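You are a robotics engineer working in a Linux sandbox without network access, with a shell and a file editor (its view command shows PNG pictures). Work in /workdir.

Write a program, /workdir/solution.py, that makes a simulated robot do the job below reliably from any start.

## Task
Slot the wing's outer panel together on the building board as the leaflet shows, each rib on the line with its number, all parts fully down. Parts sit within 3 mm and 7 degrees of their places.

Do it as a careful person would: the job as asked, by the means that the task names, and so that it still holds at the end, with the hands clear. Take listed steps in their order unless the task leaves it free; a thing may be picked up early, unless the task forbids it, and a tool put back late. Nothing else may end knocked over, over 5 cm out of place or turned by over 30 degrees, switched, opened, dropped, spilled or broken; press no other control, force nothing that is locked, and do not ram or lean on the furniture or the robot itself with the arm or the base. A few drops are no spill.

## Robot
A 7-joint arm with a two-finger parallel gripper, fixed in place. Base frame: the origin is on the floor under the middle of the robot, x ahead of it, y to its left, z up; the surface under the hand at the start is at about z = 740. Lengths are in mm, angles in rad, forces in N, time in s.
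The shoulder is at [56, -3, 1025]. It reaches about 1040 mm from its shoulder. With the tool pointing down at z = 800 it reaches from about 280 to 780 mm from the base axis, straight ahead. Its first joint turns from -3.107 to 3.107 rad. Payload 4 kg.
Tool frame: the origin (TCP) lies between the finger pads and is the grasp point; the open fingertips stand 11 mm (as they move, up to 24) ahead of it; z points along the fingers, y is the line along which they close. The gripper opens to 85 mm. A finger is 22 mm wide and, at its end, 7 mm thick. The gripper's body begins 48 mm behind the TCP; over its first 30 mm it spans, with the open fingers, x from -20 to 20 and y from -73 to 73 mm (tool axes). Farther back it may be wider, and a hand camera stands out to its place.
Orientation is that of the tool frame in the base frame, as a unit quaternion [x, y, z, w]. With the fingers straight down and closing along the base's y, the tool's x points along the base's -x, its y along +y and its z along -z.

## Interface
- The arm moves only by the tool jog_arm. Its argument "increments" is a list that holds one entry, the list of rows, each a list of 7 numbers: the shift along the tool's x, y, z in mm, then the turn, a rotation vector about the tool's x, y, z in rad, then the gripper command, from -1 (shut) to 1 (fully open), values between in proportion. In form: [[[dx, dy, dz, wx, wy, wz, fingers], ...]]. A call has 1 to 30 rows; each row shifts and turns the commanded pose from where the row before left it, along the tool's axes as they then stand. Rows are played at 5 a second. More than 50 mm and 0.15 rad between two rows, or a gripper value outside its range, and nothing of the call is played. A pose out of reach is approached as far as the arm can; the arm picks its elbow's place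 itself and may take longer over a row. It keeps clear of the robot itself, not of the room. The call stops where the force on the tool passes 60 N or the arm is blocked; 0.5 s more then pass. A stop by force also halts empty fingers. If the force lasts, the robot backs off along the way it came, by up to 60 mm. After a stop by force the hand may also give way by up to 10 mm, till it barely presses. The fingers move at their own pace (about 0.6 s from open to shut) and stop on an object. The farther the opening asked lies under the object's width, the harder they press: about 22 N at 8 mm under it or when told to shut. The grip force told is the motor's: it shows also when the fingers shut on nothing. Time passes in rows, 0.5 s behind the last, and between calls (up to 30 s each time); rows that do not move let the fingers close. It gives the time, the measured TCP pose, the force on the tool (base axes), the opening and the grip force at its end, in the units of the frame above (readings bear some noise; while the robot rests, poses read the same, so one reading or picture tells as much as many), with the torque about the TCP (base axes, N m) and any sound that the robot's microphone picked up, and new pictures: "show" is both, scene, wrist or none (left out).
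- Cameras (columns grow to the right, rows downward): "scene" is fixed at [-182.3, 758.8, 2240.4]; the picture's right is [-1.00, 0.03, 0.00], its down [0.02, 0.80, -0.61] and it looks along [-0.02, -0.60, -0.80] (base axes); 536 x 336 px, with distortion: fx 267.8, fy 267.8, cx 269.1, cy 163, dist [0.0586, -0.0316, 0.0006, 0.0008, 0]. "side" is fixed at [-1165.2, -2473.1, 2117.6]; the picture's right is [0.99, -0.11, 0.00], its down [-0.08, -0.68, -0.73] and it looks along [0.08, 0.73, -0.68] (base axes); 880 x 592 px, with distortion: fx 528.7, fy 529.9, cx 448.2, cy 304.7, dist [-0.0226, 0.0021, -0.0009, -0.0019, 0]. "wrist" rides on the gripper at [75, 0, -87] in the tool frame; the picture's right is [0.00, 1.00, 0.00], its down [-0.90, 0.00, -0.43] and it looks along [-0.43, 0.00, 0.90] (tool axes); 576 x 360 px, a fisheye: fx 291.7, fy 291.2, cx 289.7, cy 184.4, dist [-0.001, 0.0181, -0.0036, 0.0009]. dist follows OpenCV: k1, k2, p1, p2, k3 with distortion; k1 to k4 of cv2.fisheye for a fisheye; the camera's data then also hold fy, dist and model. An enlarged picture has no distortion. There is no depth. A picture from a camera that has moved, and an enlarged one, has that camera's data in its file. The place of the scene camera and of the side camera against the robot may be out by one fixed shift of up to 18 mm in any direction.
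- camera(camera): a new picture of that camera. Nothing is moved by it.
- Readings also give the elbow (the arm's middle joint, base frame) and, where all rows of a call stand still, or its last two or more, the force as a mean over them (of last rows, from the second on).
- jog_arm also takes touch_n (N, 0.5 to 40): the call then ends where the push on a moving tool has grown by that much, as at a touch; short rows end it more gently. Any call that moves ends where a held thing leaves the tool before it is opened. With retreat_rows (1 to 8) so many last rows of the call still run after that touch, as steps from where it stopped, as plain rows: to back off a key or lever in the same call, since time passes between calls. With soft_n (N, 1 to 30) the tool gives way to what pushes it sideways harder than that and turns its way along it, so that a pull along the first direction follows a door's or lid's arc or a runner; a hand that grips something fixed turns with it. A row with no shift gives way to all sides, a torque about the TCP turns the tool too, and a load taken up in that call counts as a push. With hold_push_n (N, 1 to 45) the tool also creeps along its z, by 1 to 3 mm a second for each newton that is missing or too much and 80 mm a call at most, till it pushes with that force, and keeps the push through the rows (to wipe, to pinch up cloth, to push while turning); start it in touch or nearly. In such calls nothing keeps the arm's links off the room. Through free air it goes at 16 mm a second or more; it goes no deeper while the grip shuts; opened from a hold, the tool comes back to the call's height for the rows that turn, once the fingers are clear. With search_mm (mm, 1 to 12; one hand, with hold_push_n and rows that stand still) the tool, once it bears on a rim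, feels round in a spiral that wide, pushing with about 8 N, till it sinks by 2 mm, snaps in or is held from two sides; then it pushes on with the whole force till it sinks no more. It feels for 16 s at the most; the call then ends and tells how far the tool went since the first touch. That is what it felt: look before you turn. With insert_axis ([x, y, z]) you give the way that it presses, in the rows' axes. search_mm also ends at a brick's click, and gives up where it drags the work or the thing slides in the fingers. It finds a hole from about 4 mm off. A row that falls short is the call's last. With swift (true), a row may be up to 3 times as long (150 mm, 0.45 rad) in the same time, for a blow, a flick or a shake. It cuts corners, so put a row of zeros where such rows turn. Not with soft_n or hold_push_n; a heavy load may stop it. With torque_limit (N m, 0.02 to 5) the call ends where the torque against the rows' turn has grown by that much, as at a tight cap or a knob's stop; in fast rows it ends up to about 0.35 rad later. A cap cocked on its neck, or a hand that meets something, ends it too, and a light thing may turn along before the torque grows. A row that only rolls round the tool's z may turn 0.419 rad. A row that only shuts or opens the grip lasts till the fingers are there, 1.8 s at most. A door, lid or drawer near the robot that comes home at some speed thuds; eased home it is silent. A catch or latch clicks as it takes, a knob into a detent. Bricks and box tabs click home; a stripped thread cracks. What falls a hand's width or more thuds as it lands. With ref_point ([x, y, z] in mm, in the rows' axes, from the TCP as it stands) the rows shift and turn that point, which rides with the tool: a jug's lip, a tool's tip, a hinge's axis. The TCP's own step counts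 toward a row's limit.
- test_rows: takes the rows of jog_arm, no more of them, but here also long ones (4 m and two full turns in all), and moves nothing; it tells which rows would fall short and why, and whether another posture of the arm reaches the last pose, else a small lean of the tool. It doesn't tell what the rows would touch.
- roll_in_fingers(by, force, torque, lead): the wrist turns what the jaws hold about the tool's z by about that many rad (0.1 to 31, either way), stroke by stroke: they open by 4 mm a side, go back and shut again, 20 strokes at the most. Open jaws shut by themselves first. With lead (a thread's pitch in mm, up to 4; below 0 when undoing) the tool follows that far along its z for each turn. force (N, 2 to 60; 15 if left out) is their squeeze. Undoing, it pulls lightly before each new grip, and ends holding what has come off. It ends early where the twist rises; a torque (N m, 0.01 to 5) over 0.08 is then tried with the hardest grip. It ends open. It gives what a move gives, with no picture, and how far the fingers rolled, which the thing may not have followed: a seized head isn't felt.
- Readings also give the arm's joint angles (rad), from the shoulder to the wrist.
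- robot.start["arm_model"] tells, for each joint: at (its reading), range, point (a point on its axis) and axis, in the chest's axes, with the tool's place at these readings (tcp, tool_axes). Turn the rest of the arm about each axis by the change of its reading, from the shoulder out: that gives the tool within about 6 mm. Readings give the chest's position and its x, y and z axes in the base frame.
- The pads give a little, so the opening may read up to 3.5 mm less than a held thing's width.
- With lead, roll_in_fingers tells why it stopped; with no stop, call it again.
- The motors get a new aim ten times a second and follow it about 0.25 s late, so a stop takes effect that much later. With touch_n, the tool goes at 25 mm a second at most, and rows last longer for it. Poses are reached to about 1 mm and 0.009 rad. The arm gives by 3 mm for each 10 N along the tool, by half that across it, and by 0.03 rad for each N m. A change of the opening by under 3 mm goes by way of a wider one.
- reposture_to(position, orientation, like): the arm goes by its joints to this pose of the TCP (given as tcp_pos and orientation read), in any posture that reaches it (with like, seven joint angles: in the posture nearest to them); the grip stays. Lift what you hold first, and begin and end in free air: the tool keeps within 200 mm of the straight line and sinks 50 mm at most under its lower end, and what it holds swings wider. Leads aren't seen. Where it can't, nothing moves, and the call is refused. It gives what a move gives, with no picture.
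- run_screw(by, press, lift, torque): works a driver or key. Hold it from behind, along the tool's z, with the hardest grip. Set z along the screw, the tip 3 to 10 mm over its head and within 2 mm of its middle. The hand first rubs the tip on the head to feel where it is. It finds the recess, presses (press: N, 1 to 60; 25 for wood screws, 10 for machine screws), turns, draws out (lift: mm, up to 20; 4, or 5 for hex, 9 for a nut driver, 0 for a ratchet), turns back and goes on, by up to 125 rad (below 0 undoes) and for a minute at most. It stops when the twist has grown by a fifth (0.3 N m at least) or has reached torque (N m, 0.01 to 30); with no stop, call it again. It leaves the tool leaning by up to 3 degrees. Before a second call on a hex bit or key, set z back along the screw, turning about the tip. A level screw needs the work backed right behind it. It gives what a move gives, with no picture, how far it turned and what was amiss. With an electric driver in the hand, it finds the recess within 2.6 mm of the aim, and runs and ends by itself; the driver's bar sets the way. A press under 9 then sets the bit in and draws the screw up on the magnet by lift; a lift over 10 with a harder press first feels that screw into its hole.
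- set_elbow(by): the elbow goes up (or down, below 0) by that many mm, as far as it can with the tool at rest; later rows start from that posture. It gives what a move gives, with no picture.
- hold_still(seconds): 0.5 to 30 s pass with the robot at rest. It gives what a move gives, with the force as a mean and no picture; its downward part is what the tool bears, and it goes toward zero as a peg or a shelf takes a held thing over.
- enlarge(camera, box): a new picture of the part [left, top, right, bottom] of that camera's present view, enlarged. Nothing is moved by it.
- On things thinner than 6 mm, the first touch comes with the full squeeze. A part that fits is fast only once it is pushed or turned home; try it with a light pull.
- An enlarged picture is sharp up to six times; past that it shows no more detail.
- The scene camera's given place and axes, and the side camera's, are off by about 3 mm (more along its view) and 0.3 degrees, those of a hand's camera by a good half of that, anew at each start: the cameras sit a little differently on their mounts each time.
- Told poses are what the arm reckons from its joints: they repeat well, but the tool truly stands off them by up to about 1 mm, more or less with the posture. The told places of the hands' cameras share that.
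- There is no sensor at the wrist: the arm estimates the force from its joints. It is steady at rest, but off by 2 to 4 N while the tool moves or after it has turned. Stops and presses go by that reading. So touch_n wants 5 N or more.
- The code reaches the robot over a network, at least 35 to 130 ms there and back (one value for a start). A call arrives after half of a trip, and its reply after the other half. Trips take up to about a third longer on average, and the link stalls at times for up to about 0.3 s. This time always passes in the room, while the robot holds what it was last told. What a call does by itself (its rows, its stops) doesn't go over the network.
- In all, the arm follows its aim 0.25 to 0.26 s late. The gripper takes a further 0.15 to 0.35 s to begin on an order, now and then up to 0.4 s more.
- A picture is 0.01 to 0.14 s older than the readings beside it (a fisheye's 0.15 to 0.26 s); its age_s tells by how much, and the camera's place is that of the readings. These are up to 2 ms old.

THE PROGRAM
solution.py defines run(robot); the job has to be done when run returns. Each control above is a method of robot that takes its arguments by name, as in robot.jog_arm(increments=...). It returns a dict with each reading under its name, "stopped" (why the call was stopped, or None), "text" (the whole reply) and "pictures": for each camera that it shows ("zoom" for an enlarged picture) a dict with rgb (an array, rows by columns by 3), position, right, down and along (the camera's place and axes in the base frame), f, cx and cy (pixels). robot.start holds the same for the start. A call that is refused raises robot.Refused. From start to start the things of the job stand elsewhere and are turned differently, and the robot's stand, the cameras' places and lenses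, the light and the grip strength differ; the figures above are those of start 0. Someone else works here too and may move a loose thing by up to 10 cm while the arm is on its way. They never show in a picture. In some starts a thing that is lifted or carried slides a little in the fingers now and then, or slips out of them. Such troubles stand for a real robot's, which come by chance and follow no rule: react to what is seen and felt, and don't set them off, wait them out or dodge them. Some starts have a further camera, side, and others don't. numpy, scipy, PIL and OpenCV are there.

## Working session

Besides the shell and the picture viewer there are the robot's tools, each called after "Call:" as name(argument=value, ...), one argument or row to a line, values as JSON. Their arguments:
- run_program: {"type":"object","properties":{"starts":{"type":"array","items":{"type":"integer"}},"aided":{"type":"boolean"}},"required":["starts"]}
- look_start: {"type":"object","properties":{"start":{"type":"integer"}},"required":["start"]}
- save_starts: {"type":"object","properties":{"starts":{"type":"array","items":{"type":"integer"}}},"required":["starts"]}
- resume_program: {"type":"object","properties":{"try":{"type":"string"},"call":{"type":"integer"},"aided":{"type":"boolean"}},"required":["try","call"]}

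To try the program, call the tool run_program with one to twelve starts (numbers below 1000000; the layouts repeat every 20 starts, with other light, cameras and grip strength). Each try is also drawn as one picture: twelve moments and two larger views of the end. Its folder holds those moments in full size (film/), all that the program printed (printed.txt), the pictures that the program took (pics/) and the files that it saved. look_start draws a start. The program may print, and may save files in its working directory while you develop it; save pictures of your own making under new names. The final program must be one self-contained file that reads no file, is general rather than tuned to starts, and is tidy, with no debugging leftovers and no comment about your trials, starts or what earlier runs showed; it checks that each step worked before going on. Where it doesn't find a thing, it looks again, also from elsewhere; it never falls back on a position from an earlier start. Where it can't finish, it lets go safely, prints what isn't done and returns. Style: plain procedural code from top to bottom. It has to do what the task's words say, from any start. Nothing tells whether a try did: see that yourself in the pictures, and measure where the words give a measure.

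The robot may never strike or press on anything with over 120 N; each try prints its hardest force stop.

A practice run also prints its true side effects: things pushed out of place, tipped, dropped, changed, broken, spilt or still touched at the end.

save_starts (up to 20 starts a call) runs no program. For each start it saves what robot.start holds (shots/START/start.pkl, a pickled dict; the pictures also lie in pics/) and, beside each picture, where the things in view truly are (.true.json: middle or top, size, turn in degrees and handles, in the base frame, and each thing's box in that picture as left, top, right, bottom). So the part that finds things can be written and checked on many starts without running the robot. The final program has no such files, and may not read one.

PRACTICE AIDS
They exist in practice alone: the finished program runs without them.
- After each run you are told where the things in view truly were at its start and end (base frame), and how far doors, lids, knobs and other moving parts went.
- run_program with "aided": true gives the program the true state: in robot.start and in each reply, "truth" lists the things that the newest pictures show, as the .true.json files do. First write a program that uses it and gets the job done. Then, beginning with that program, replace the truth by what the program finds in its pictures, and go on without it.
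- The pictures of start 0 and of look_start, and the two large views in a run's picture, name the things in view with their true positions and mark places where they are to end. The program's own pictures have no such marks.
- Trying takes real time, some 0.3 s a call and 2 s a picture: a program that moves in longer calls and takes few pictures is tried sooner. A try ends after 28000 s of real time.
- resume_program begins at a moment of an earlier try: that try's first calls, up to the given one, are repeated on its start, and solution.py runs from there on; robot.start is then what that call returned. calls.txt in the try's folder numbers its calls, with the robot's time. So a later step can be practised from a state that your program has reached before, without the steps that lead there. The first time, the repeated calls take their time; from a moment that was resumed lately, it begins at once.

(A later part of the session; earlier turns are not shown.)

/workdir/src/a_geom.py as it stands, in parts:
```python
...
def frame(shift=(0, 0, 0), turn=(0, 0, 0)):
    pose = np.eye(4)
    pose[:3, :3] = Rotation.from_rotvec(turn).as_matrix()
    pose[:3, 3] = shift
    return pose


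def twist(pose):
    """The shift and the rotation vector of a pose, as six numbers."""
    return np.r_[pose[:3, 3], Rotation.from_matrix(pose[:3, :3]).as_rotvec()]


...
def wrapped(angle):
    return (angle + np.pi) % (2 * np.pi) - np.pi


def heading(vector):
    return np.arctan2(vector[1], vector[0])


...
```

```bash
cd /workdir; cat src/a_geom.py > solution.py; cat >> solution.py <<'E'
import pickle,time
LOG=[]
def tool_pose(r): return frame(r['tcp_pos'],Rotation.from_quat(r['orientation']).as_rotvec())
def upright(p,yaw,pitch=0.): return frame(p,(0,0,yaw))@frame(turn=(np.pi,0,0))@frame(turn=(0,pitch,0))
MOUNT=frame((75,0,-87.1),(0,-.4445,0))@frame(turn=(0,0,np.pi/2))
AX=np.array([60,0,1025.])
def go(arm,T,g=1):
    A=arm['aim']
    rel=lambda P:wrapped(heading(P[:3,0])-heading(P[:3,3]-AX))
    dy=rel(T)-rel(A)+wrapped(heading(T[:3,3]-AX)-heading(A[:3,3]-AX))
    rest=twist(inv(frame(turn=(0,0,dy))@A)@T)[3:]
    n=int(max(1,norm(T[:3,3]-A[:3,3])/40,(abs(dy)+norm(rest))/.14))+1
    rows=[];P=A
    for t in np.arange(1,n+1)/n:
        Q=frame(turn=(0,0,dy*t))@A@frame(turn=rest*t);Q[:3,3]=A[:3,3]*(1-t)+T[:3,3]*t
        rows.append([*twist(inv(P)@Q).tolist(),g]);P=Q
    rows+=[[0]*6+[g]]*3
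    for k in range(0,len(rows),30): r=arm['robot'].jog_arm(increments=[rows[k:k+30]])
    arm['aim']=T;arm['r']=r
    print(r['time'],twist(inv(T)@tool_pose(r)).round(3),r['joint angles'],r['stopped'])
def snap(arm,tag,box):
    r=arm['robot'].enlarge(camera='wrist',box=box)
    LOG.append((tag,r['pictures']['zoom'],{k:v for k,v in arm['r'].items() if k not in('pictures',)}))
def over(p,h,yaw,pitch=.44):
    T=upright((0,0,0),yaw,pitch);C=T@MOUNT
    T[:3,3]=np.array(p)-C[:3,2]*h-C[:3,3];return T
def run(robot):
    np.set_printoptions(suppress=True)
    arm=dict(robot=robot,aim=tool_pose(robot.start),r=robot.start)
    tr=robot.start['truth']
    az0=heading(arm['aim'][:3,3]-AX)
    azs=np.radians([-35,10,50] if abs(tr[0]['yaw'])>70 else [0,40,80])
    if abs(az0-azs[0])>abs(az0-azs[-1]): azs=azs[::-1]
    for a in azs:
        go(arm,over([60+530*np.cos(a),530*np.sin(a),750],400,a))
        snap(arm,'fan',[110,0,470,360])
    a=np.radians(tr[0]['yaw']+90);n=np.array([np.cos(a),np.sin(a),0]);c=np.array(tr[0]['centre'])
    go(arm,over(c+n*250,240,a));snap(arm,'board',[90,0,490,360])
    go(arm,over(c+n*62,250,a,0.1));snap(arm,'strips',[90,0,490,360])
    a=np.radians(tr[6]['yaw']+90);c=np.mean([t['centre'] for t in tr[6:16]],0)
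    go(arm,over(c,230,a));snap(arm,'ribs',[130,20,450,340])
    pickle.dump(LOG,open('log.pkl','wb'))
E
```

```text
(no output)
```

Call:
run_program(
  starts=[1,2,3,6,7,8,9,10,12,14,16,19],
  aided=true,
)

```text
start 1: the program ran to its end; ended at 20 s after 12 calls; force stops 0; side effects: none; picture: runs/007_start1/film.png
truly, at the start (base frame, mm): main spar middle [232.0, 386.0, 761.0], turned -43.0 degrees; thin spar cap middle [247.0, 402.0, 754.0], turned -43.0 degrees; leading edge middle [263.0, 419.0, 758.0], turned -43.0 degrees; rear spar middle [279.0, 436.0, 758.0], turned -43.0 degrees; trailing edge middle [298.0, 457.0, 757.0], turned -43.0 degrees; top spar middle [317.0, 476.0, 755.0], turned -43.0 degrees; wing rib middle [622.0, 384.0, 761.0], turned -53.0 degrees; wing rib middle [636.0, 359.0, 761.0], turned -53.0 degrees; wing rib middle [659.0, 342.0, 761.0], turned -53.0 degrees; wing rib middle [672.0, 316.0, 761.0], turned -53.0 degrees; wing rib middle [685.0, 291.0, 761.0], turned -53.0 degrees; wing rib middle [708.0, 274.0, 761.0], turned -53.0 degrees; wing rib middle [722.0, 249.0, 761.0], turned -53.0 degrees; wing rib middle [743.0, 230.0, 761.0], turned -53.0 degrees; wing rib middle [754.0, 203.0, 761.0], turned -53.0 degrees; wing rib middle [774.0, 183.0, 761.0], turned -53.0 degrees
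truly, at the end (base frame, mm): main spar middle [232.0, 386.0, 761.0], turned -43.0 degrees; thin spar cap middle [247.0, 402.0, 754.0], turned -43.0 degrees; leading edge middle [263.0, 419.0, 758.0], turned -43.0 degrees; rear spar middle [279.0, 436.0, 758.0], turned -43.0 degrees; trailing edge middle [298.0, 457.0, 757.0], turned -43.0 degrees; top spar middle [317.0, 476.0, 755.0], turned -43.0 degrees; wing rib middle [622.0, 384.0, 761.0], turned -53.0 degrees; wing rib middle [636.0, 359.0, 761.0], turned -53.0 degrees; wing rib middle [659.0, 342.0, 761.0], turned -53.0 degrees; wing rib middle [672.0, 316.0, 761.0], turned -53.0 degrees; wing rib middle [685.0, 291.0, 761.0], turned -53.0 degrees; wing rib middle [708.0, 274.0, 761.0], turned -53.0 degrees; wing rib middle [722.0, 249.0, 761.0], turned -53.0 degrees; wing rib middle [743.0, 230.0, 761.0], turned -53.0 degrees; wing rib middle [754.0, 203.0, 761.0], turned -53.0 degrees; wing rib middle [774.0, 183.0, 761.0], turned -53.0 degrees
4.4 [-0.172  0.151 -0.361  0.002  0.    -0.003] [1.552, 0.183, 0.19, 1.778, -0.07, 0.744, 0.07] None
7.4 [ 0.608 -0.014 -0.104  0.    -0.001 -0.007] [1.119, 0.194, 0.511, 1.784, -0.178, 0.754, 0.171] None
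10.4 [ 1.139 -0.3   -0.407  0.003 -0.004 -0.005] [0.646, 0.223, 0.805, 1.785, -0.302, 0.78, 0.286] None
14.6 [ 0.166 -0.362  0.352 -0.    -0.003 -0.004] [1.328, 0.672, 0.384, 1.567, -0.262, 0.522, -0.049] None
16.7 [ 0.269  0.06  -0.416  0.001 -0.002 -0.001] [1.377, 0.541, 0.398, 1.662, -0.236, 0.89, -0.077] None
20.1 [ 0.683  0.193 -0.509 -0.     0.002 -0.005] [0.475, 0.737, 0.222, 1.442, -0.501, 0.604, 0.672] None

start 2: the program ran to its end; ended at 22 s after 12 calls; force stops 0; side effects: none; picture: runs/007_start2/film.png
truly, at the start (base frame, mm): main spar middle [289.0, 195.0, 761.0], turned -91.0 degrees; thin spar cap middle [311.0, 195.0, 754.0], turned -91.0 degrees; leading edge middle [334.0, 195.0, 758.0], turned -91.0 degrees; rear spar middle [358.0, 194.0, 758.0], turned -91.0 degrees; trailing edge middle [386.0, 193.0, 757.0], turned -91.0 degrees; top spar middle [413.0, 193.0, 755.0], turned -91.0 degrees; wing rib middle [507.0, -104.0, 761.0], turned -80.0 degrees; wing rib middle [507.0, -133.0, 761.0], turned -80.0 degrees; wing rib middle [520.0, -159.0, 761.0], turned -80.0 degrees; wing rib middle [519.0, -187.0, 761.0], turned -80.0 degrees; wing rib middle [519.0, -216.0, 761.0], turned -80.0 degrees; wing rib middle [531.0, -242.0, 761.0], turned -80.0 degrees; wing rib middle [532.0, -270.0, 761.0], turned -80.0 degrees; wing rib middle [542.0, -297.0, 761.0], turned -80.0 degrees; wing rib middle [539.0, -326.0, 761.0], turned -80.0 degrees; wing rib middle [548.0, -353.0, 761.0], turned -80.0 degrees
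truly, at the end (base frame, mm): main spar middle [289.0, 195.0, 761.0], turned -91.0 degrees; thin spar cap middle [311.0, 195.0, 754.0], turned -91.0 degrees; leading edge middle [334.0, 195.0, 758.0], turned -91.0 degrees; rear spar middle [358.0, 194.0, 758.0], turned -91.0 degrees; trailing edge middle [386.0, 193.0, 757.0], turned -91.0 degrees; top spar middle [413.0, 193.0, 755.0], turned -91.0 degrees; wing rib middle [507.0, -104.0, 761.0], turned -80.0 degrees; wing rib middle [507.0, -133.0, 761.0], turned -80.0 degrees; wing rib middle [520.0, -159.0, 761.0], turned -80.0 degrees; wing rib middle [519.0, -187.0, 761.0], turned -80.0 degrees; wing rib middle [519.0, -216.0, 761.0], turned -80.0 degrees; wing rib middle [531.0, -242.0, 761.0], turned -80.0 degrees; wing rib middle [532.0, -270.0, 761.0], turned -80.0 degrees; wing rib middle [542.0, -297.0, 761.0], turned -80.0 degrees; wing rib middle [539.0, -326.0, 761.0], turned -80.0 degrees; wing rib middle [548.0, -353.0, 761.0], turned -80.0 degrees
5.2 [ 0.725  0.167 -0.049  0.001  0.001  0.001] [0.719, 0.194, -0.18, 1.766, 0.059, 0.742, -0.051] None
8.3 [-0.669  0.521  0.179 -0.002 -0.003  0.002] [0.274, 0.187, 0.122, 1.773, -0.04, 0.749, 0.037] None
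11.5 [ 0.057  0.389 -0.143  0.002  0.001 -0.001] [-0.232, 0.19, 0.464, 1.787, -0.164, 0.749, 0.154] None
15.4 [-0.416 -0.038 -0.032 -0.007 -0.004  0.003] [0.773, 0.421, 0.3, 2.028, 0.304, 0.351, -0.808] None
17.6 [-0.518  0.304  0.309  0.001  0.002 -0.003] [0.672, 0.272, 0.082, 2.075, 0.056, 0.71, -0.648] None
21.4 [-0.864  0.468 -0.574 -0.003 -0.003  0.004] [-0.874, 0.497, -0.243, 1.941, -0.475, 0.468, 1.25] None

start 3: the program ran to its end; ended at 21 s after 12 calls; force stops 0; side effects: none; picture: runs/007_start3/film.png
truly, at the start (base frame, mm): main spar middle [43.0, 438.0, 761.0], turned -43.0 degrees; thin spar cap middle [58.0, 454.0, 754.0], turned -43.0 degrees; leading edge middle [74.0, 471.0, 758.0], turned -43.0 degrees; rear spar middle [90.0, 489.0, 758.0], turned -43.0 degrees; trailing edge middle [109.0, 509.0, 757.0], turned -43.0 degrees; top spar middle [127.0, 529.0, 755.0], turned -43.0 degrees; wing rib middle [405.0, 455.0, 761.0], turned -55.0 degrees; wing rib middle [418.0, 429.0, 761.0], turned -55.0 degrees; wing rib middle [440.0, 411.0, 761.0], turned -55.0 degrees; wing rib middle [452.0, 385.0, 761.0], turned -55.0 degrees; wing rib middle [464.0, 359.0, 761.0], turned -55.0 degrees; wing rib middle [486.0, 341.0, 761.0], turned -55.0 degrees; wing rib middle [499.0, 315.0, 761.0], turned -55.0 degrees; wing rib middle [520.0, 296.0, 761.0], turned -55.0 degrees; wing rib middle [529.0, 268.0, 761.0], turned -55.0 degrees; wing rib middle [549.0, 248.0, 761.0], turned -55.0 degrees
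truly, at the end (base frame, mm): main spar middle [43.0, 438.0, 761.0], turned -43.0 degrees; thin spar cap middle [58.0, 454.0, 754.0], turned -43.0 degrees; leading edge middle [74.0, 471.0, 758.0], turned -43.0 degrees; rear spar middle [90.0, 489.0, 758.0], turned -43.0 degrees; trailing edge middle [109.0, 509.0, 757.0], turned -43.0 degrees; top spar middle [127.0, 529.0, 755.0], turned -43.0 degrees; wing rib middle [405.0, 455.0, 761.0], turned -55.0 degrees; wing rib middle [418.0, 429.0, 761.0], turned -55.0 degrees; wing rib middle [440.0, 411.0, 761.0], turned -55.0 degrees; wing rib middle [452.0, 385.0, 761.0], turned -55.0 degrees; wing rib middle [464.0, 359.0, 761.0], turned -55.0 degrees; wing rib middle [486.0, 341.0, 761.0], turned -55.0 degrees; wing rib middle [499.0, 315.0, 761.0], turned -55.0 degrees; wing rib middle [520.0, 296.0, 761.0], turned -55.0 degrees; wing rib middle [529.0, 268.0, 761.0], turned -55.0 degrees; wing rib middle [549.0, 248.0, 761.0], turned -55.0 degrees
4.4 [ 0.778  0.388 -0.135 -0.003 -0.    -0.002] [1.656, 0.187, 0.312, 1.778, -0.103, 0.747, 0.098] None
7.5 [ 0.174  0.434  0.244 -0.001 -0.001 -0.001] [1.208, 0.202, 0.62, 1.787, -0.213, 0.757, 0.197] None
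10.6 [ 0.708 -0.1    0.274 -0.002 -0.    -0.   ] [0.74, 0.243, 0.925, 1.792, -0.353, 0.785, 0.328] None
15.9 [ 0.27  -0.298 -0.372  0.003 -0.001 -0.001] [1.614, 0.649, 0.215, 1.576, 0.229, 0.581, -0.812] None
17.9 [ 0.374 -0.364 -1.31  -0.002 -0.     0.   ] [1.562, 0.534, 0.045, 1.628, 0.052, 0.904, -0.737] None
21.2 [ 0.495  0.528  0.507  0.    -0.001 -0.005] [0.775, 0.454, 0.058, 2.0, 0.098, 0.253, -0.204] None

start 6: the program ran to its end; ended at 21 s after 12 calls; force stops 0; side effects: none; picture: runs/007_start6/film.png
truly, at the start (base frame, mm): main spar middle [77.0, 412.0, 761.0], turned -44.0 degrees; thin spar cap middle [92.0, 428.0, 754.0], turned -44.0 degrees; leading edge middle [108.0, 444.0, 758.0], turned -44.0 degrees; rear spar middle [125.0, 462.0, 758.0], turned -44.0 degrees; trailing edge middle [144.0, 482.0, 757.0], turned -44.0 degrees; top spar middle [163.0, 501.0, 755.0], turned -44.0 degrees; wing rib middle [459.0, 427.0, 761.0], turned -49.0 degrees; wing rib middle [474.0, 403.0, 761.0], turned -49.0 degrees; wing rib middle [498.0, 387.0, 761.0], turned -49.0 degrees; wing rib middle [512.0, 362.0, 761.0], turned -49.0 degrees; wing rib middle [527.0, 338.0, 761.0], turned -49.0 degrees; wing rib middle [551.0, 321.0, 761.0], turned -49.0 degrees; wing rib middle [566.0, 297.0, 761.0], turned -49.0 degrees; wing rib middle [588.0, 280.0, 761.0], turned -49.0 degrees; wing rib middle [601.0, 253.0, 761.0], turned -49.0 degrees; wing rib middle [622.0, 235.0, 761.0], turned -49.0 degrees
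truly, at the end (base frame, mm): main spar middle [77.0, 412.0, 761.0], turned -44.0 degrees; thin spar cap middle [92.0, 428.0, 754.0], turned -44.0 degrees; leading edge middle [108.0, 444.0, 758.0], turned -44.0 degrees; rear spar middle [125.0, 462.0, 758.0], turned -44.0 degrees; trailing edge middle [144.0, 482.0, 757.0], turned -44.0 degrees; top spar middle [163.0, 501.0, 755.0], turned -44.0 degrees; wing rib middle [459.0, 427.0, 761.0], turned -49.0 degrees; wing rib middle [474.0, 403.0, 761.0], turned -49.0 degrees; wing rib middle [498.0, 387.0, 761.0], turned -49.0 degrees; wing rib middle [512.0, 362.0, 761.0], turned -49.0 degrees; wing rib middle [527.0, 338.0, 761.0], turned -49.0 degrees; wing rib middle [551.0, 321.0, 761.0], turned -49.0 degrees; wing rib middle [566.0, 297.0, 761.0], turned -49.0 degrees; wing rib middle [588.0, 280.0, 761.0], turned -49.0 degrees; wing rib middle [601.0, 253.0, 761.0], turned -49.0 degrees; wing rib middle [622.0, 235.0, 761.0], turned -49.0 degrees
4.4 [-0.342  0.151  0.001 -0.002  0.002 -0.002] [1.531, 0.183, 0.164, 1.778, -0.054, 0.742, 0.054] None
7.5 [-0.452  0.648 -0.382  0.004 -0.001 -0.002] [1.086, 0.19, 0.476, 1.785, -0.169, 0.754, 0.162] None
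10.5 [ 0.479  0.4    0.056 -0.003 -0.    -0.003] [0.627, 0.216, 0.771, 1.791, -0.274, 0.768, 0.258] None
15.2 [-0.752  0.3    0.362 -0.003  0.004  0.002] [1.634, 0.62, 0.351, 1.669, 0.08, 0.51, -0.646] None
17.2 [-0.258  0.623  0.134 -0.002  0.001 -0.002] [1.592, 0.489, 0.201, 1.724, -0.045, 0.855, -0.586] None
20.6 [ 0.258  0.717 -0.046  0.004  0.    -0.002] [0.536, 0.518, -0.023, 1.873, -0.195, 0.321, 0.337] None

start 7: the program ran to its end; ended at 21 s after 12 calls; force stops 0; side effects: none; picture: runs/007_start7/film.png
truly, at the start (base frame, mm): main spar middle [228.0, 405.0, 761.0], turned -46.0 degrees; thin spar cap middle [243.0, 420.0, 754.0], turned -46.0 degrees; leading edge middle [260.0, 436.0, 758.0], turned -46.0 degrees; rear spar middle [277.0, 453.0, 758.0], turned -46.0 degrees; trailing edge middle [297.0, 473.0, 757.0], turned -46.0 degrees; top spar middle [316.0, 492.0, 755.0], turned -46.0 degrees; wing rib middle [570.0, 409.0, 761.0], turned -39.0 degrees; wing rib middle [589.0, 388.0, 761.0], turned -39.0 degrees; wing rib middle [616.0, 377.0, 761.0], turned -39.0 degrees; wing rib middle [634.0, 355.0, 761.0], turned -39.0 degrees; wing rib middle [653.0, 334.0, 761.0], turned -39.0 degrees; wing rib middle [680.0, 322.0, 761.0], turned -39.0 degrees; wing rib middle [699.0, 301.0, 761.0], turned -39.0 degrees; wing rib middle [724.0, 288.0, 761.0], turned -39.0 degrees; wing rib middle [741.0, 264.0, 761.0], turned -39.0 degrees; wing rib middle [766.0, 250.0, 761.0], turned -39.0 degrees
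truly, at the end (base frame, mm): main spar middle [228.0, 405.0, 761.0], turned -46.0 degrees; thin spar cap middle [243.0, 420.0, 754.0], turned -46.0 degrees; leading edge middle [260.0, 436.0, 758.0], turned -46.0 degrees; rear spar middle [277.0, 453.0, 758.0], turned -46.0 degrees; trailing edge middle [297.0, 473.0, 757.0], turned -46.0 degrees; top spar middle [316.0, 492.0, 755.0], turned -46.0 degrees; wing rib middle [570.0, 409.0, 761.0], turned -39.0 degrees; wing rib middle [589.0, 388.0, 761.0], turned -39.0 degrees; wing rib middle [616.0, 377.0, 761.0], turned -39.0 degrees; wing rib middle [634.0, 355.0, 761.0], turned -39.0 degrees; wing rib middle [653.0, 334.0, 761.0], turned -39.0 degrees; wing rib middle [680.0, 322.0, 761.0], turned -39.0 degrees; wing rib middle [699.0, 301.0, 761.0], turned -39.0 degrees; wing rib middle [724.0, 288.0, 761.0], turned -39.0 degrees; wing rib middle [741.0, 264.0, 761.0], turned -39.0 degrees; wing rib middle [766.0, 250.0, 761.0], turned -39.0 degrees
6.4 [ 0.298  0.1   -0.029  0.002  0.001  0.   ] [0.145, 0.185, 0.182, 1.777, -0.068, 0.744, 0.065] None
9.4 [ 0.342 -0.13  -0.229 -0.003 -0.001  0.001] [0.569, 0.194, -0.155, 1.765, 0.059, 0.747, -0.052] None
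12.4 [-0.106  0.215  0.002  0.001  0.004  0.003] [1.044, 0.213, -0.424, 1.763, 0.155, 0.745, -0.138] None
15.2 [ 0.256  0.034  0.726 -0.002  0.003 -0.004] [1.086, 0.682, -0.038, 1.506, 0.325, 0.557, -0.579] None
17.3 [ 0.142 -0.134 -0.228 -0.002  0.001 -0.002] [1.023, 0.564, -0.175, 1.593, 0.171, 0.904, -0.497] None
20.5 [ 0.291 -0.106  0.08   0.001  0.003 -0.002] [0.159, 0.782, -0.396, 1.412, 0.12, 0.592, 0.414] None

start 8: the program ran to its end; ended at 20 s after 12 calls; force stops 0; side effects: none; picture: runs/007_start8/film.png
truly, at the start (base frame, mm): main spar middle [253.0, 454.0, 761.0], turned -44.0 degrees; thin spar cap middle [269.0, 470.0, 754.0], turned -44.0 degrees; leading edge middle [285.0, 486.0, 758.0], turned -44.0 degrees; rear spar middle [302.0, 503.0, 758.0], turned -44.0 degrees; trailing edge middle [321.0, 523.0, 757.0], turned -44.0 degrees; top spar middle [340.0, 543.0, 755.0], turned -44.0 degrees; wing rib middle [609.0, 445.0, 761.0], turned -53.0 degrees; wing rib middle [622.0, 419.0, 761.0], turned -53.0 degrees; wing rib middle [645.0, 402.0, 761.0], turned -53.0 degrees; wing rib middle [658.0, 376.0, 761.0], turned -53.0 degrees; wing rib middle [671.0, 351.0, 761.0], turned -53.0 degrees; wing rib middle [694.0, 333.0, 761.0], turned -53.0 degrees; wing rib middle [707.0, 308.0, 761.0], turned -53.0 degrees; wing rib middle [728.0, 289.0, 761.0], turned -53.0 degrees; wing rib middle [739.0, 262.0, 761.0], turned -53.0 degrees; wing rib middle [759.0, 242.0, 761.0], turned -53.0 degrees
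truly, at the end (base frame, mm): main spar middle [253.0, 454.0, 761.0], turned -44.0 degrees; thin spar cap middle [269.0, 470.0, 754.0], turned -44.0 degrees; leading edge middle [285.0, 486.0, 758.0], turned -44.0 degrees; rear spar middle [302.0, 503.0, 758.0], turned -44.0 degrees; trailing edge middle [321.0, 523.0, 757.0], turned -44.0 degrees; top spar middle [340.0, 543.0, 755.0], turned -44.0 degrees; wing rib middle [609.0, 445.0, 761.0], turned -53.0 degrees; wing rib middle [622.0, 419.0, 761.0], turned -53.0 degrees; wing rib middle [645.0, 402.0, 761.0], turned -53.0 degrees; wing rib middle [658.0, 376.0, 761.0], turned -53.0 degrees; wing rib middle [671.0, 351.0, 761.0], turned -53.0 degrees; wing rib middle [694.0, 333.0, 761.0], turned -53.0 degrees; wing rib middle [707.0, 308.0, 761.0], turned -53.0 degrees; wing rib middle [728.0, 289.0, 761.0], turned -53.0 degrees; wing rib middle [739.0, 262.0, 761.0], turned -53.0 degrees; wing rib middle [759.0, 242.0, 761.0], turned -53.0 degrees
4.4 [-0.185 -0.278 -0.035  0.003 -0.001 -0.003] [1.545, 0.185, 0.183, 1.775, -0.068, 0.747, 0.068] None
7.4 [-0.146  0.189 -0.128  0.003 -0.001  0.002] [1.1, 0.192, 0.492, 1.785, -0.176, 0.754, 0.164] None
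10.4 [-0.548  0.2    0.125  0.002 -0.002  0.002] [0.639, 0.22, 0.791, 1.792, -0.293, 0.771, 0.271] None
15.1 [-0.341 -0.049  0.003 -0.002 -0.003  0.003] [1.318, 0.813, 0.396, 1.279, -0.251, 0.675, -0.138] None
17.1 [-0.747  0.402  0.085  0.003  0.001  0.003] [1.353, 0.681, 0.386, 1.398, -0.253, 1.012, -0.134] None
20.3 [ 0.017  0.173  0.061  0.001  0.003 -0.001] [0.581, 0.757, 0.222, 1.4, -0.426, 0.597, 0.501] None

start 9: the program ran to its end; ended at 21 s after 12 calls; force stops 0; side effects: none; picture: runs/007_start9/film.png
truly, at the start (base frame, mm): main spar middle [159.0, 407.0, 761.0], turned -45.0 degrees; thin spar cap middle [175.0, 422.0, 754.0], turned -45.0 degrees; leading edge middle [191.0, 438.0, 758.0], turned -45.0 degrees; rear spar middle [208.0, 455.0, 758.0], turned -45.0 degrees; trailing edge middle [228.0, 475.0, 757.0], turned -45.0 degrees; top spar middle [247.0, 494.0, 755.0], turned -45.0 degrees; wing rib middle [545.0, 392.0, 761.0], turned -42.0 degrees; wing rib middle [563.0, 370.0, 761.0], turned -42.0 degrees; wing rib middle [589.0, 357.0, 761.0], turned -42.0 degrees; wing rib middle [606.0, 334.0, 761.0], turned -42.0 degrees; wing rib middle [624.0, 313.0, 761.0], turned -42.0 degrees; wing rib middle [650.0, 300.0, 761.0], turned -42.0 degrees; wing rib middle [668.0, 278.0, 761.0], turned -42.0 degrees; wing rib middle [693.0, 263.0, 761.0], turned -42.0 degrees; wing rib middle [708.0, 239.0, 761.0], turned -42.0 degrees; wing rib middle [732.0, 223.0, 761.0], turned -42.0 degrees
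truly, at the end (base frame, mm): main spar middle [159.0, 407.0, 761.0], turned -45.0 degrees; thin spar cap middle [175.0, 422.0, 754.0], turned -45.0 degrees; leading edge middle [191.0, 438.0, 758.0], turned -45.0 degrees; rear spar middle [208.0, 455.0, 758.0], turned -45.0 degrees; trailing edge middle [228.0, 475.0, 757.0], turned -45.0 degrees; top spar middle [247.0, 494.0, 755.0], turned -45.0 degrees; wing rib middle [545.0, 392.0, 761.0], turned -42.0 degrees; wing rib middle [563.0, 370.0, 761.0], turned -42.0 degrees; wing rib middle [589.0, 357.0, 761.0], turned -42.0 degrees; wing rib middle [606.0, 334.0, 761.0], turned -42.0 degrees; wing rib middle [624.0, 313.0, 761.0], turned -42.0 degrees; wing rib middle [650.0, 300.0, 761.0], turned -42.0 degrees; wing rib middle [668.0, 278.0, 761.0], turned -42.0 degrees; wing rib middle [693.0, 263.0, 761.0], turned -42.0 degrees; wing rib middle [708.0, 239.0, 761.0], turned -42.0 degrees; wing rib middle [732.0, 223.0, 761.0], turned -42.0 degrees
4.4 [ 0.314 -0.874  0.089 -0.001 -0.002 -0.002] [1.639, 0.187, 0.293, 1.777, -0.099, 0.75, 0.093] None
7.6 [ 0.649 -0.59   0.025 -0.002 -0.001 -0.003] [1.189, 0.201, 0.595, 1.784, -0.204, 0.761, 0.19] None
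10.7 [ 0.431 -0.1   -0.077  0.004 -0.002 -0.001] [0.693, 0.232, 0.869, 1.791, -0.332, 0.784, 0.312] None
15.3 [ 0.971 -0.424 -0.042 -0.002 -0.004  0.001] [1.539, 0.667, 0.487, 1.606, -0.236, 0.531, -0.243] None
17.4 [ 0.423 -0.283 -0.3   -0.001  0.001 -0.004] [1.587, 0.534, 0.468, 1.689, -0.246, 0.887, -0.25] None
21.2 [ 0.421 -0.187  0.252 -0.    -0.001 -0.004] [0.464, 0.665, 0.14, 1.581, -0.538, 0.565, 0.881] None

start 10: the program ran to its end; ended at 21 s after 12 calls; force stops 0; side effects: none; picture: runs/007_start10/film.png
truly, at the start (base frame, mm): main spar middle [113.0, 436.0, 761.0], turned -43.0 degrees; thin spar cap middle [129.0, 452.0, 754.0], turned -43.0 degrees; leading edge middle [144.0, 469.0, 758.0], turned -43.0 degrees; rear spar middle [161.0, 486.0, 758.0], turned -43.0 degrees; trailing edge middle [180.0, 507.0, 757.0], turned -43.0 degrees; top spar middle [198.0, 526.0, 755.0], turned -43.0 degrees; wing rib middle [485.0, 468.0, 761.0], turned -50.0 degrees; wing rib middle [499.0, 443.0, 761.0], turned -50.0 degrees; wing rib middle [523.0, 427.0, 761.0], turned -50.0 degrees; wing rib middle [537.0, 402.0, 761.0], turned -50.0 degrees; wing rib middle [551.0, 377.0, 761.0], turned -50.0 degrees; wing rib middle [575.0, 361.0, 761.0], turned -50.0 degrees; wing rib middle [590.0, 336.0, 761.0], turned -50.0 degrees; wing rib middle [612.0, 318.0, 761.0], turned -50.0 degrees; wing rib middle [624.0, 292.0, 761.0], turned -50.0 degrees; wing rib middle [645.0, 273.0, 761.0], turned -50.0 degrees
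truly, at the end (base frame, mm): main spar middle [113.0, 436.0, 761.0], turned -43.0 degrees; thin spar cap middle [129.0, 452.0, 754.0], turned -43.0 degrees; leading edge middle [144.0, 469.0, 758.0], turned -43.0 degrees; rear spar middle [161.0, 486.0, 758.0], turned -43.0 degrees; trailing edge middle [180.0, 507.0, 757.0], turned -43.0 degrees; top spar middle [198.0, 526.0, 755.0], turned -43.0 degrees; wing rib middle [485.0, 468.0, 761.0], turned -50.0 degrees; wing rib middle [499.0, 443.0, 761.0], turned -50.0 degrees; wing rib middle [523.0, 427.0, 761.0], turned -50.0 degrees; wing rib middle [537.0, 402.0, 761.0], turned -50.0 degrees; wing rib middle [551.0, 377.0, 761.0], turned -50.0 degrees; wing rib middle [575.0, 361.0, 761.0], turned -50.0 degrees; wing rib middle [590.0, 336.0, 761.0], turned -50.0 degrees; wing rib middle [612.0, 318.0, 761.0], turned -50.0 degrees; wing rib middle [624.0, 292.0, 761.0], turned -50.0 degrees; wing rib middle [645.0, 273.0, 761.0], turned -50.0 degrees
4.4 [-0.168  0.133 -0.138  0.002  0.004  0.   ] [1.131, 0.202, -0.314, 1.766, 0.106, 0.742, -0.091] None
7.4 [-0.358  0.226 -0.669 -0.    -0.    -0.005] [0.67, 0.187, -0.028, 1.772, 0.005, 0.744, 0.003] None
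10.4 [-0.192  0.3    0.072 -0.002 -0.004 -0.002] [0.283, 0.188, 0.344, 1.778, -0.117, 0.75, 0.11] None
15.2 [-0.114 -0.308 -0.221 -0.     0.004  0.002] [1.351, 0.663, 0.009, 1.541, 0.391, 0.583, -0.819] None
17.3 [ 0.227  0.411 -0.823  0.001 -0.002  0.003] [1.274, 0.555, -0.169, 1.604, 0.182, 0.913, -0.705] None
20.7 [-0.281  0.73  -0.631  0.001  0.    -0.   ] [0.476, 0.6, -0.195, 1.728, 0.199, 0.387, -0.082] None

start 12: the program ran to its end; ended at 24 s after 13 calls; force stops 0; side effects: none; picture: runs/007_start12/film.png
truly, at the start (base frame, mm): main spar middle [288.0, 293.0, 761.0], turned -92.0 degrees; thin spar cap middle [310.0, 292.0, 754.0], turned -92.0 degrees; leading edge middle [333.0, 291.0, 758.0], turned -92.0 degrees; rear spar middle [357.0, 290.0, 758.0], turned -92.0 degrees; trailing edge middle [385.0, 288.0, 757.0], turned -92.0 degrees; top spar middle [412.0, 287.0, 755.0], turned -92.0 degrees; wing rib middle [494.0, 11.0, 761.0], turned -66.0 degrees; wing rib middle [501.0, -16.0, 761.0], turned -66.0 degrees; wing rib middle [519.0, -39.0, 761.0], turned -66.0 degrees; wing rib middle [525.0, -67.0, 761.0], turned -66.0 degrees; wing rib middle [532.0, -94.0, 761.0], turned -66.0 degrees; wing rib middle [551.0, -117.0, 761.0], turned -66.0 degrees; wing rib middle [558.0, -144.0, 761.0], turned -66.0 degrees; wing rib middle [574.0, -168.0, 761.0], turned -66.0 degrees; wing rib middle [578.0, -196.0, 761.0], turned -66.0 degrees; wing rib middle [593.0, -220.0, 761.0], turned -66.0 degrees
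truly, at the end (base frame, mm): main spar middle [288.0, 293.0, 761.0], turned -92.0 degrees; thin spar cap middle [310.0, 292.0, 754.0], turned -92.0 degrees; leading edge middle [333.0, 291.0, 758.0], turned -92.0 degrees; rear spar middle [357.0, 290.0, 758.0], turned -92.0 degrees; trailing edge middle [385.0, 288.0, 757.0], turned -92.0 degrees; top spar middle [412.0, 287.0, 755.0], turned -92.0 degrees; wing rib middle [494.0, 11.0, 761.0], turned -66.0 degrees; wing rib middle [501.0, -16.0, 761.0], turned -66.0 degrees; wing rib middle [519.0, -39.0, 761.0], turned -66.0 degrees; wing rib middle [525.0, -67.0, 761.0], turned -66.0 degrees; wing rib middle [532.0, -94.0, 761.0], turned -66.0 degrees; wing rib middle [551.0, -117.0, 761.0], turned -66.0 degrees; wing rib middle [558.0, -144.0, 761.0], turned -66.0 degrees; wing rib middle [574.0, -168.0, 761.0], turned -66.0 degrees; wing rib middle [578.0, -196.0, 761.0], turned -66.0 degrees; wing rib middle [593.0, -220.0, 761.0], turned -66.0 degrees
8.0 [ 0.2   -0.111 -0.407  0.002  0.006 -0.003] [1.88, -0.216, 2.426, 1.796, 0.222, 0.742, -0.148] None
11.3 [-0.199 -0.249 -0.263  0.004 -0.005  0.001] [2.484, -0.272, 2.164, 1.792, 0.367, 0.778, -0.286] None
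14.4 [-0.406 -0.406  0.303 -0.004  0.    -0.004] [3.063, -0.349, 1.944, 1.799, 0.546, 0.824, -0.445] None
19.1 [-0.175  1.713  0.303  0.004 -0.001 -0.003] [3.058, -1.124, 1.597, 1.876, 1.578, 1.518, -1.827] None
20.0 [137.88    1.713  26.054   0.004   0.339  -0.004] [3.058, -1.124, 1.597, 1.876, 1.578, 1.518, -1.827] None
23.5 [130.352  61.684  15.994  -0.128   0.307  -0.064] [1.911, -1.285, 1.504, 1.908, 1.672, 0.864, -0.38] None

start 14: the program ran to its end; ended at 21 s after 12 calls; force stops 0; side effects: none; picture: runs/007_start14/film.png
truly, at the start (base frame, mm): main spar middle [265.0, 361.0, 761.0], turned -46.0 degrees; thin spar cap middle [281.0, 377.0, 754.0], turned -46.0 degrees; leading edge middle [298.0, 393.0, 758.0], turned -46.0 degrees; rear spar middle [315.0, 409.0, 758.0], turned -46.0 degrees; trailing edge middle [335.0, 429.0, 757.0], turned -46.0 degrees; top spar middle [355.0, 447.0, 755.0], turned -46.0 degrees; wing rib middle [597.0, 381.0, 761.0], turned -38.0 degrees; wing rib middle [617.0, 361.0, 761.0], turned -38.0 degrees; wing rib middle [644.0, 349.0, 761.0], turned -38.0 degrees; wing rib middle [662.0, 328.0, 761.0], turned -38.0 degrees; wing rib middle [682.0, 307.0, 761.0], turned -38.0 degrees; wing rib middle [709.0, 296.0, 761.0], turned -38.0 degrees; wing rib middle [728.0, 275.0, 761.0], turned -38.0 degrees; wing rib middle [753.0, 263.0, 761.0], turned -38.0 degrees; wing rib middle [771.0, 239.0, 761.0], turned -38.0 degrees; wing rib middle [796.0, 226.0, 761.0], turned -38.0 degrees
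truly, at the end (base frame, mm): main spar middle [265.0, 361.0, 761.0], turned -46.0 degrees; thin spar cap middle [281.0, 377.0, 754.0], turned -46.0 degrees; leading edge middle [298.0, 393.0, 758.0], turned -46.0 degrees; rear spar middle [315.0, 409.0, 758.0], turned -46.0 degrees; trailing edge middle [335.0, 429.0, 757.0], turned -46.0 degrees; top spar middle [355.0, 447.0, 755.0], turned -46.0 degrees; wing rib middle [597.0, 381.0, 761.0], turned -38.0 degrees; wing rib middle [617.0, 361.0, 761.0], turned -38.0 degrees; wing rib middle [644.0, 349.0, 761.0], turned -38.0 degrees; wing rib middle [662.0, 328.0, 761.0], turned -38.0 degrees; wing rib middle [682.0, 307.0, 761.0], turned -38.0 degrees; wing rib middle [709.0, 296.0, 761.0], turned -38.0 degrees; wing rib middle [728.0, 275.0, 761.0], turned -38.0 degrees; wing rib middle [753.0, 263.0, 761.0], turned -38.0 degrees; wing rib middle [771.0, 239.0, 761.0], turned -38.0 degrees; wing rib middle [796.0, 226.0, 761.0], turned -38.0 degrees
6.4 [-0.325  0.4    0.12   0.003 -0.002 -0.003] [-0.012, 0.187, -0.005, 1.772, -0.007, 0.744, 0.014] None
9.5 [ 0.118 -0.283  0.549 -0.001 -0.003  0.004] [0.433, 0.208, -0.319, 1.759, 0.117, 0.75, -0.105] None
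12.6 [ 0.529 -0.272  1.074 -0.002  0.004  0.002] [0.901, 0.239, -0.611, 1.759, 0.248, 0.752, -0.22] None
15.5 [ 0.305  0.459  0.639 -0.002  0.001  0.001] [0.894, 0.653, -0.175, 1.581, 0.433, 0.522, -0.576] None
17.6 [ 0.376  0.002  0.298  0.001 -0.     0.   ] [0.806, 0.541, -0.321, 1.663, 0.251, 0.88, -0.463] None
20.9 [-0.396  0.794 -0.023 -0.005  0.     0.003] [0.054, 0.843, -0.503, 1.328, 0.227, 0.661, 0.419] None

start 16: the program ran to its end; ended at 21 s after 12 calls; force stops 0; side effects: none; picture: runs/007_start16/film.png
truly, at the start (base frame, mm): main spar middle [127.0, 427.0, 761.0], turned -47.0 degrees; thin spar cap middle [143.0, 442.0, 754.0], turned -47.0 degrees; leading edge middle [160.0, 458.0, 758.0], turned -47.0 degrees; rear spar middle [178.0, 474.0, 758.0], turned -47.0 degrees; trailing edge middle [198.0, 493.0, 757.0], turned -47.0 degrees; top spar middle [218.0, 512.0, 755.0], turned -47.0 degrees; wing rib middle [501.0, 357.0, 761.0], turned -31.0 degrees; wing rib middle [523.0, 339.0, 761.0], turned -31.0 degrees; wing rib middle [551.0, 331.0, 761.0], turned -31.0 degrees; wing rib middle [572.0, 312.0, 761.0], turned -31.0 degrees; wing rib middle [593.0, 294.0, 761.0], turned -31.0 degrees; wing rib middle [621.0, 286.0, 761.0], turned -31.0 degrees; wing rib middle [643.0, 268.0, 761.0], turned -31.0 degrees; wing rib middle [670.0, 258.0, 761.0], turned -31.0 degrees; wing rib middle [690.0, 237.0, 761.0], turned -31.0 degrees; wing rib middle [716.0, 226.0, 761.0], turned -31.0 degrees
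truly, at the end (base frame, mm): main spar middle [127.0, 427.0, 761.0], turned -47.0 degrees; thin spar cap middle [143.0, 442.0, 754.0], turned -47.0 degrees; leading edge middle [160.0, 458.0, 758.0], turned -47.0 degrees; rear spar middle [178.0, 474.0, 758.0], turned -47.0 degrees; trailing edge middle [198.0, 493.0, 757.0], turned -47.0 degrees; top spar middle [218.0, 512.0, 755.0], turned -47.0 degrees; wing rib middle [501.0, 357.0, 761.0], turned -31.0 degrees; wing rib middle [523.0, 339.0, 761.0], turned -31.0 degrees; wing rib middle [551.0, 331.0, 761.0], turned -31.0 degrees; wing rib middle [572.0, 312.0, 761.0], turned -31.0 degrees; wing rib middle [593.0, 294.0, 761.0], turned -31.0 degrees; wing rib middle [621.0, 286.0, 761.0], turned -31.0 degrees; wing rib middle [643.0, 268.0, 761.0], turned -31.0 degrees; wing rib middle [670.0, 258.0, 761.0], turned -31.0 degrees; wing rib middle [690.0, 237.0, 761.0], turned -31.0 degrees; wing rib middle [716.0, 226.0, 761.0], turned -31.0 degrees
4.4 [ 0.694 -0.712 -0.174  0.004 -0.001 -0.004] [1.599, 0.185, 0.25, 1.775, -0.091, 0.749, 0.089] None
7.6 [-0.173  0.1    0.412  0.     0.     0.002] [1.147, 0.195, 0.548, 1.787, -0.192, 0.754, 0.178] None
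10.7 [-0.405 -0.4    0.524  0.006 -0.002 -0.001] [0.668, 0.227, 0.833, 1.792, -0.318, 0.777, 0.295] None
15.4 [-0.448 -0.808 -0.6    0.001 -0.004  0.002] [1.58, 0.674, 0.449, 1.58, -0.122, 0.553, -0.433] None
17.6 [ 0.053 -0.191 -1.142 -0.    -0.001 -0.004] [1.6, 0.543, 0.386, 1.649, -0.187, 0.902, -0.41] None
21.3 [ 0.422 -0.462  0.031  0.005 -0.004  0.003] [0.288, 0.639, -0.042, 1.632, -0.478, 0.59, 1.075] None

start 19: the program ran to its end; ended at 22 s after 12 calls; force stops 0; side effects: none; picture: runs/007_start19/film.png
truly, at the start (base frame, mm): main spar middle [292.0, 253.0, 761.0], turned -91.0 degrees; thin spar cap middle [314.0, 253.0, 754.0], turned -91.0 degrees; leading edge middle [337.0, 252.0, 758.0], turned -91.0 degrees; rear spar middle [361.0, 252.0, 758.0], turned -91.0 degrees; trailing edge middle [389.0, 251.0, 757.0], turned -91.0 degrees; top spar middle [416.0, 251.0, 755.0], turned -91.0 degrees; wing rib middle [544.0, -71.0, 761.0], turned -90.0 degrees; wing rib middle [539.0, -99.0, 761.0], turned -90.0 degrees; wing rib middle [547.0, -127.0, 761.0], turned -90.0 degrees; wing rib middle [541.0, -155.0, 761.0], turned -90.0 degrees; wing rib middle [536.0, -183.0, 761.0], turned -90.0 degrees; wing rib middle [544.0, -211.0, 761.0], turned -90.0 degrees; wing rib middle [539.0, -239.0, 761.0], turned -90.0 degrees; wing rib middle [545.0, -267.0, 761.0], turned -90.0 degrees; wing rib middle [537.0, -295.0, 761.0], turned -90.0 degrees; wing rib middle [541.0, -323.0, 761.0], turned -90.0 degrees
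truly, at the end (base frame, mm): main spar middle [292.0, 253.0, 761.0], turned -91.0 degrees; thin spar cap middle [314.0, 253.0, 754.0], turned -91.0 degrees; leading edge middle [337.0, 252.0, 758.0], turned -91.0 degrees; rear spar middle [361.0, 252.0, 758.0], turned -91.0 degrees; trailing edge middle [389.0, 251.0, 757.0], turned -91.0 degrees; top spar middle [416.0, 251.0, 755.0], turned -91.0 degrees; wing rib middle [544.0, -71.0, 761.0], turned -90.0 degrees; wing rib middle [539.0, -99.0, 761.0], turned -90.0 degrees; wing rib middle [547.0, -127.0, 761.0], turned -90.0 degrees; wing rib middle [541.0, -155.0, 761.0], turned -90.0 degrees; wing rib middle [536.0, -183.0, 761.0], turned -90.0 degrees; wing rib middle [544.0, -211.0, 761.0], turned -90.0 degrees; wing rib middle [539.0, -239.0, 761.0], turned -90.0 degrees; wing rib middle [545.0, -267.0, 761.0], turned -90.0 degrees; wing rib middle [537.0, -295.0, 761.0], turned -90.0 degrees; wing rib middle [541.0, -323.0, 761.0], turned -90.0 degrees
5.2 [ 0.281  0.642  0.295  0.004  0.    -0.001] [1.115, 0.187, 0.302, 1.78, -0.112, 0.745, 0.108] None
8.3 [ 0.133  0.677  0.556  0.002 -0.003  0.003] [0.684, 0.204, 0.628, 1.785, -0.227, 0.763, 0.209] None
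11.6 [-0.204  0.717  0.95   0.    -0.003  0.001] [0.133, 0.246, 0.934, 1.794, -0.36, 0.785, 0.333] None
15.7 [-0.756  0.665  0.25  -0.007  0.002  0.002] [1.129, 0.532, 0.656, 1.932, -0.15, 0.408, -0.494] None
17.8 [0.379 0.388 0.399 0.001 0.    0.003] [1.182, 0.384, 0.604, 1.969, -0.22, 0.784, -0.489] None
21.5 [-0.735  0.6   -0.735  0.001 -0.002  0.004] [-0.447, 0.438, 0.147, 2.032, -0.796, 0.414, 1.262] None
```

```bash
cd /workdir; ls runs
```

```text
002_start0
003_start0
004_start0
005_start0
006_start0
007_start1
007_start10
007_start12
007_start14
007_start16
007_start19
007_start2
007_start3
007_start6
007_start7
007_start8
007_start9
```

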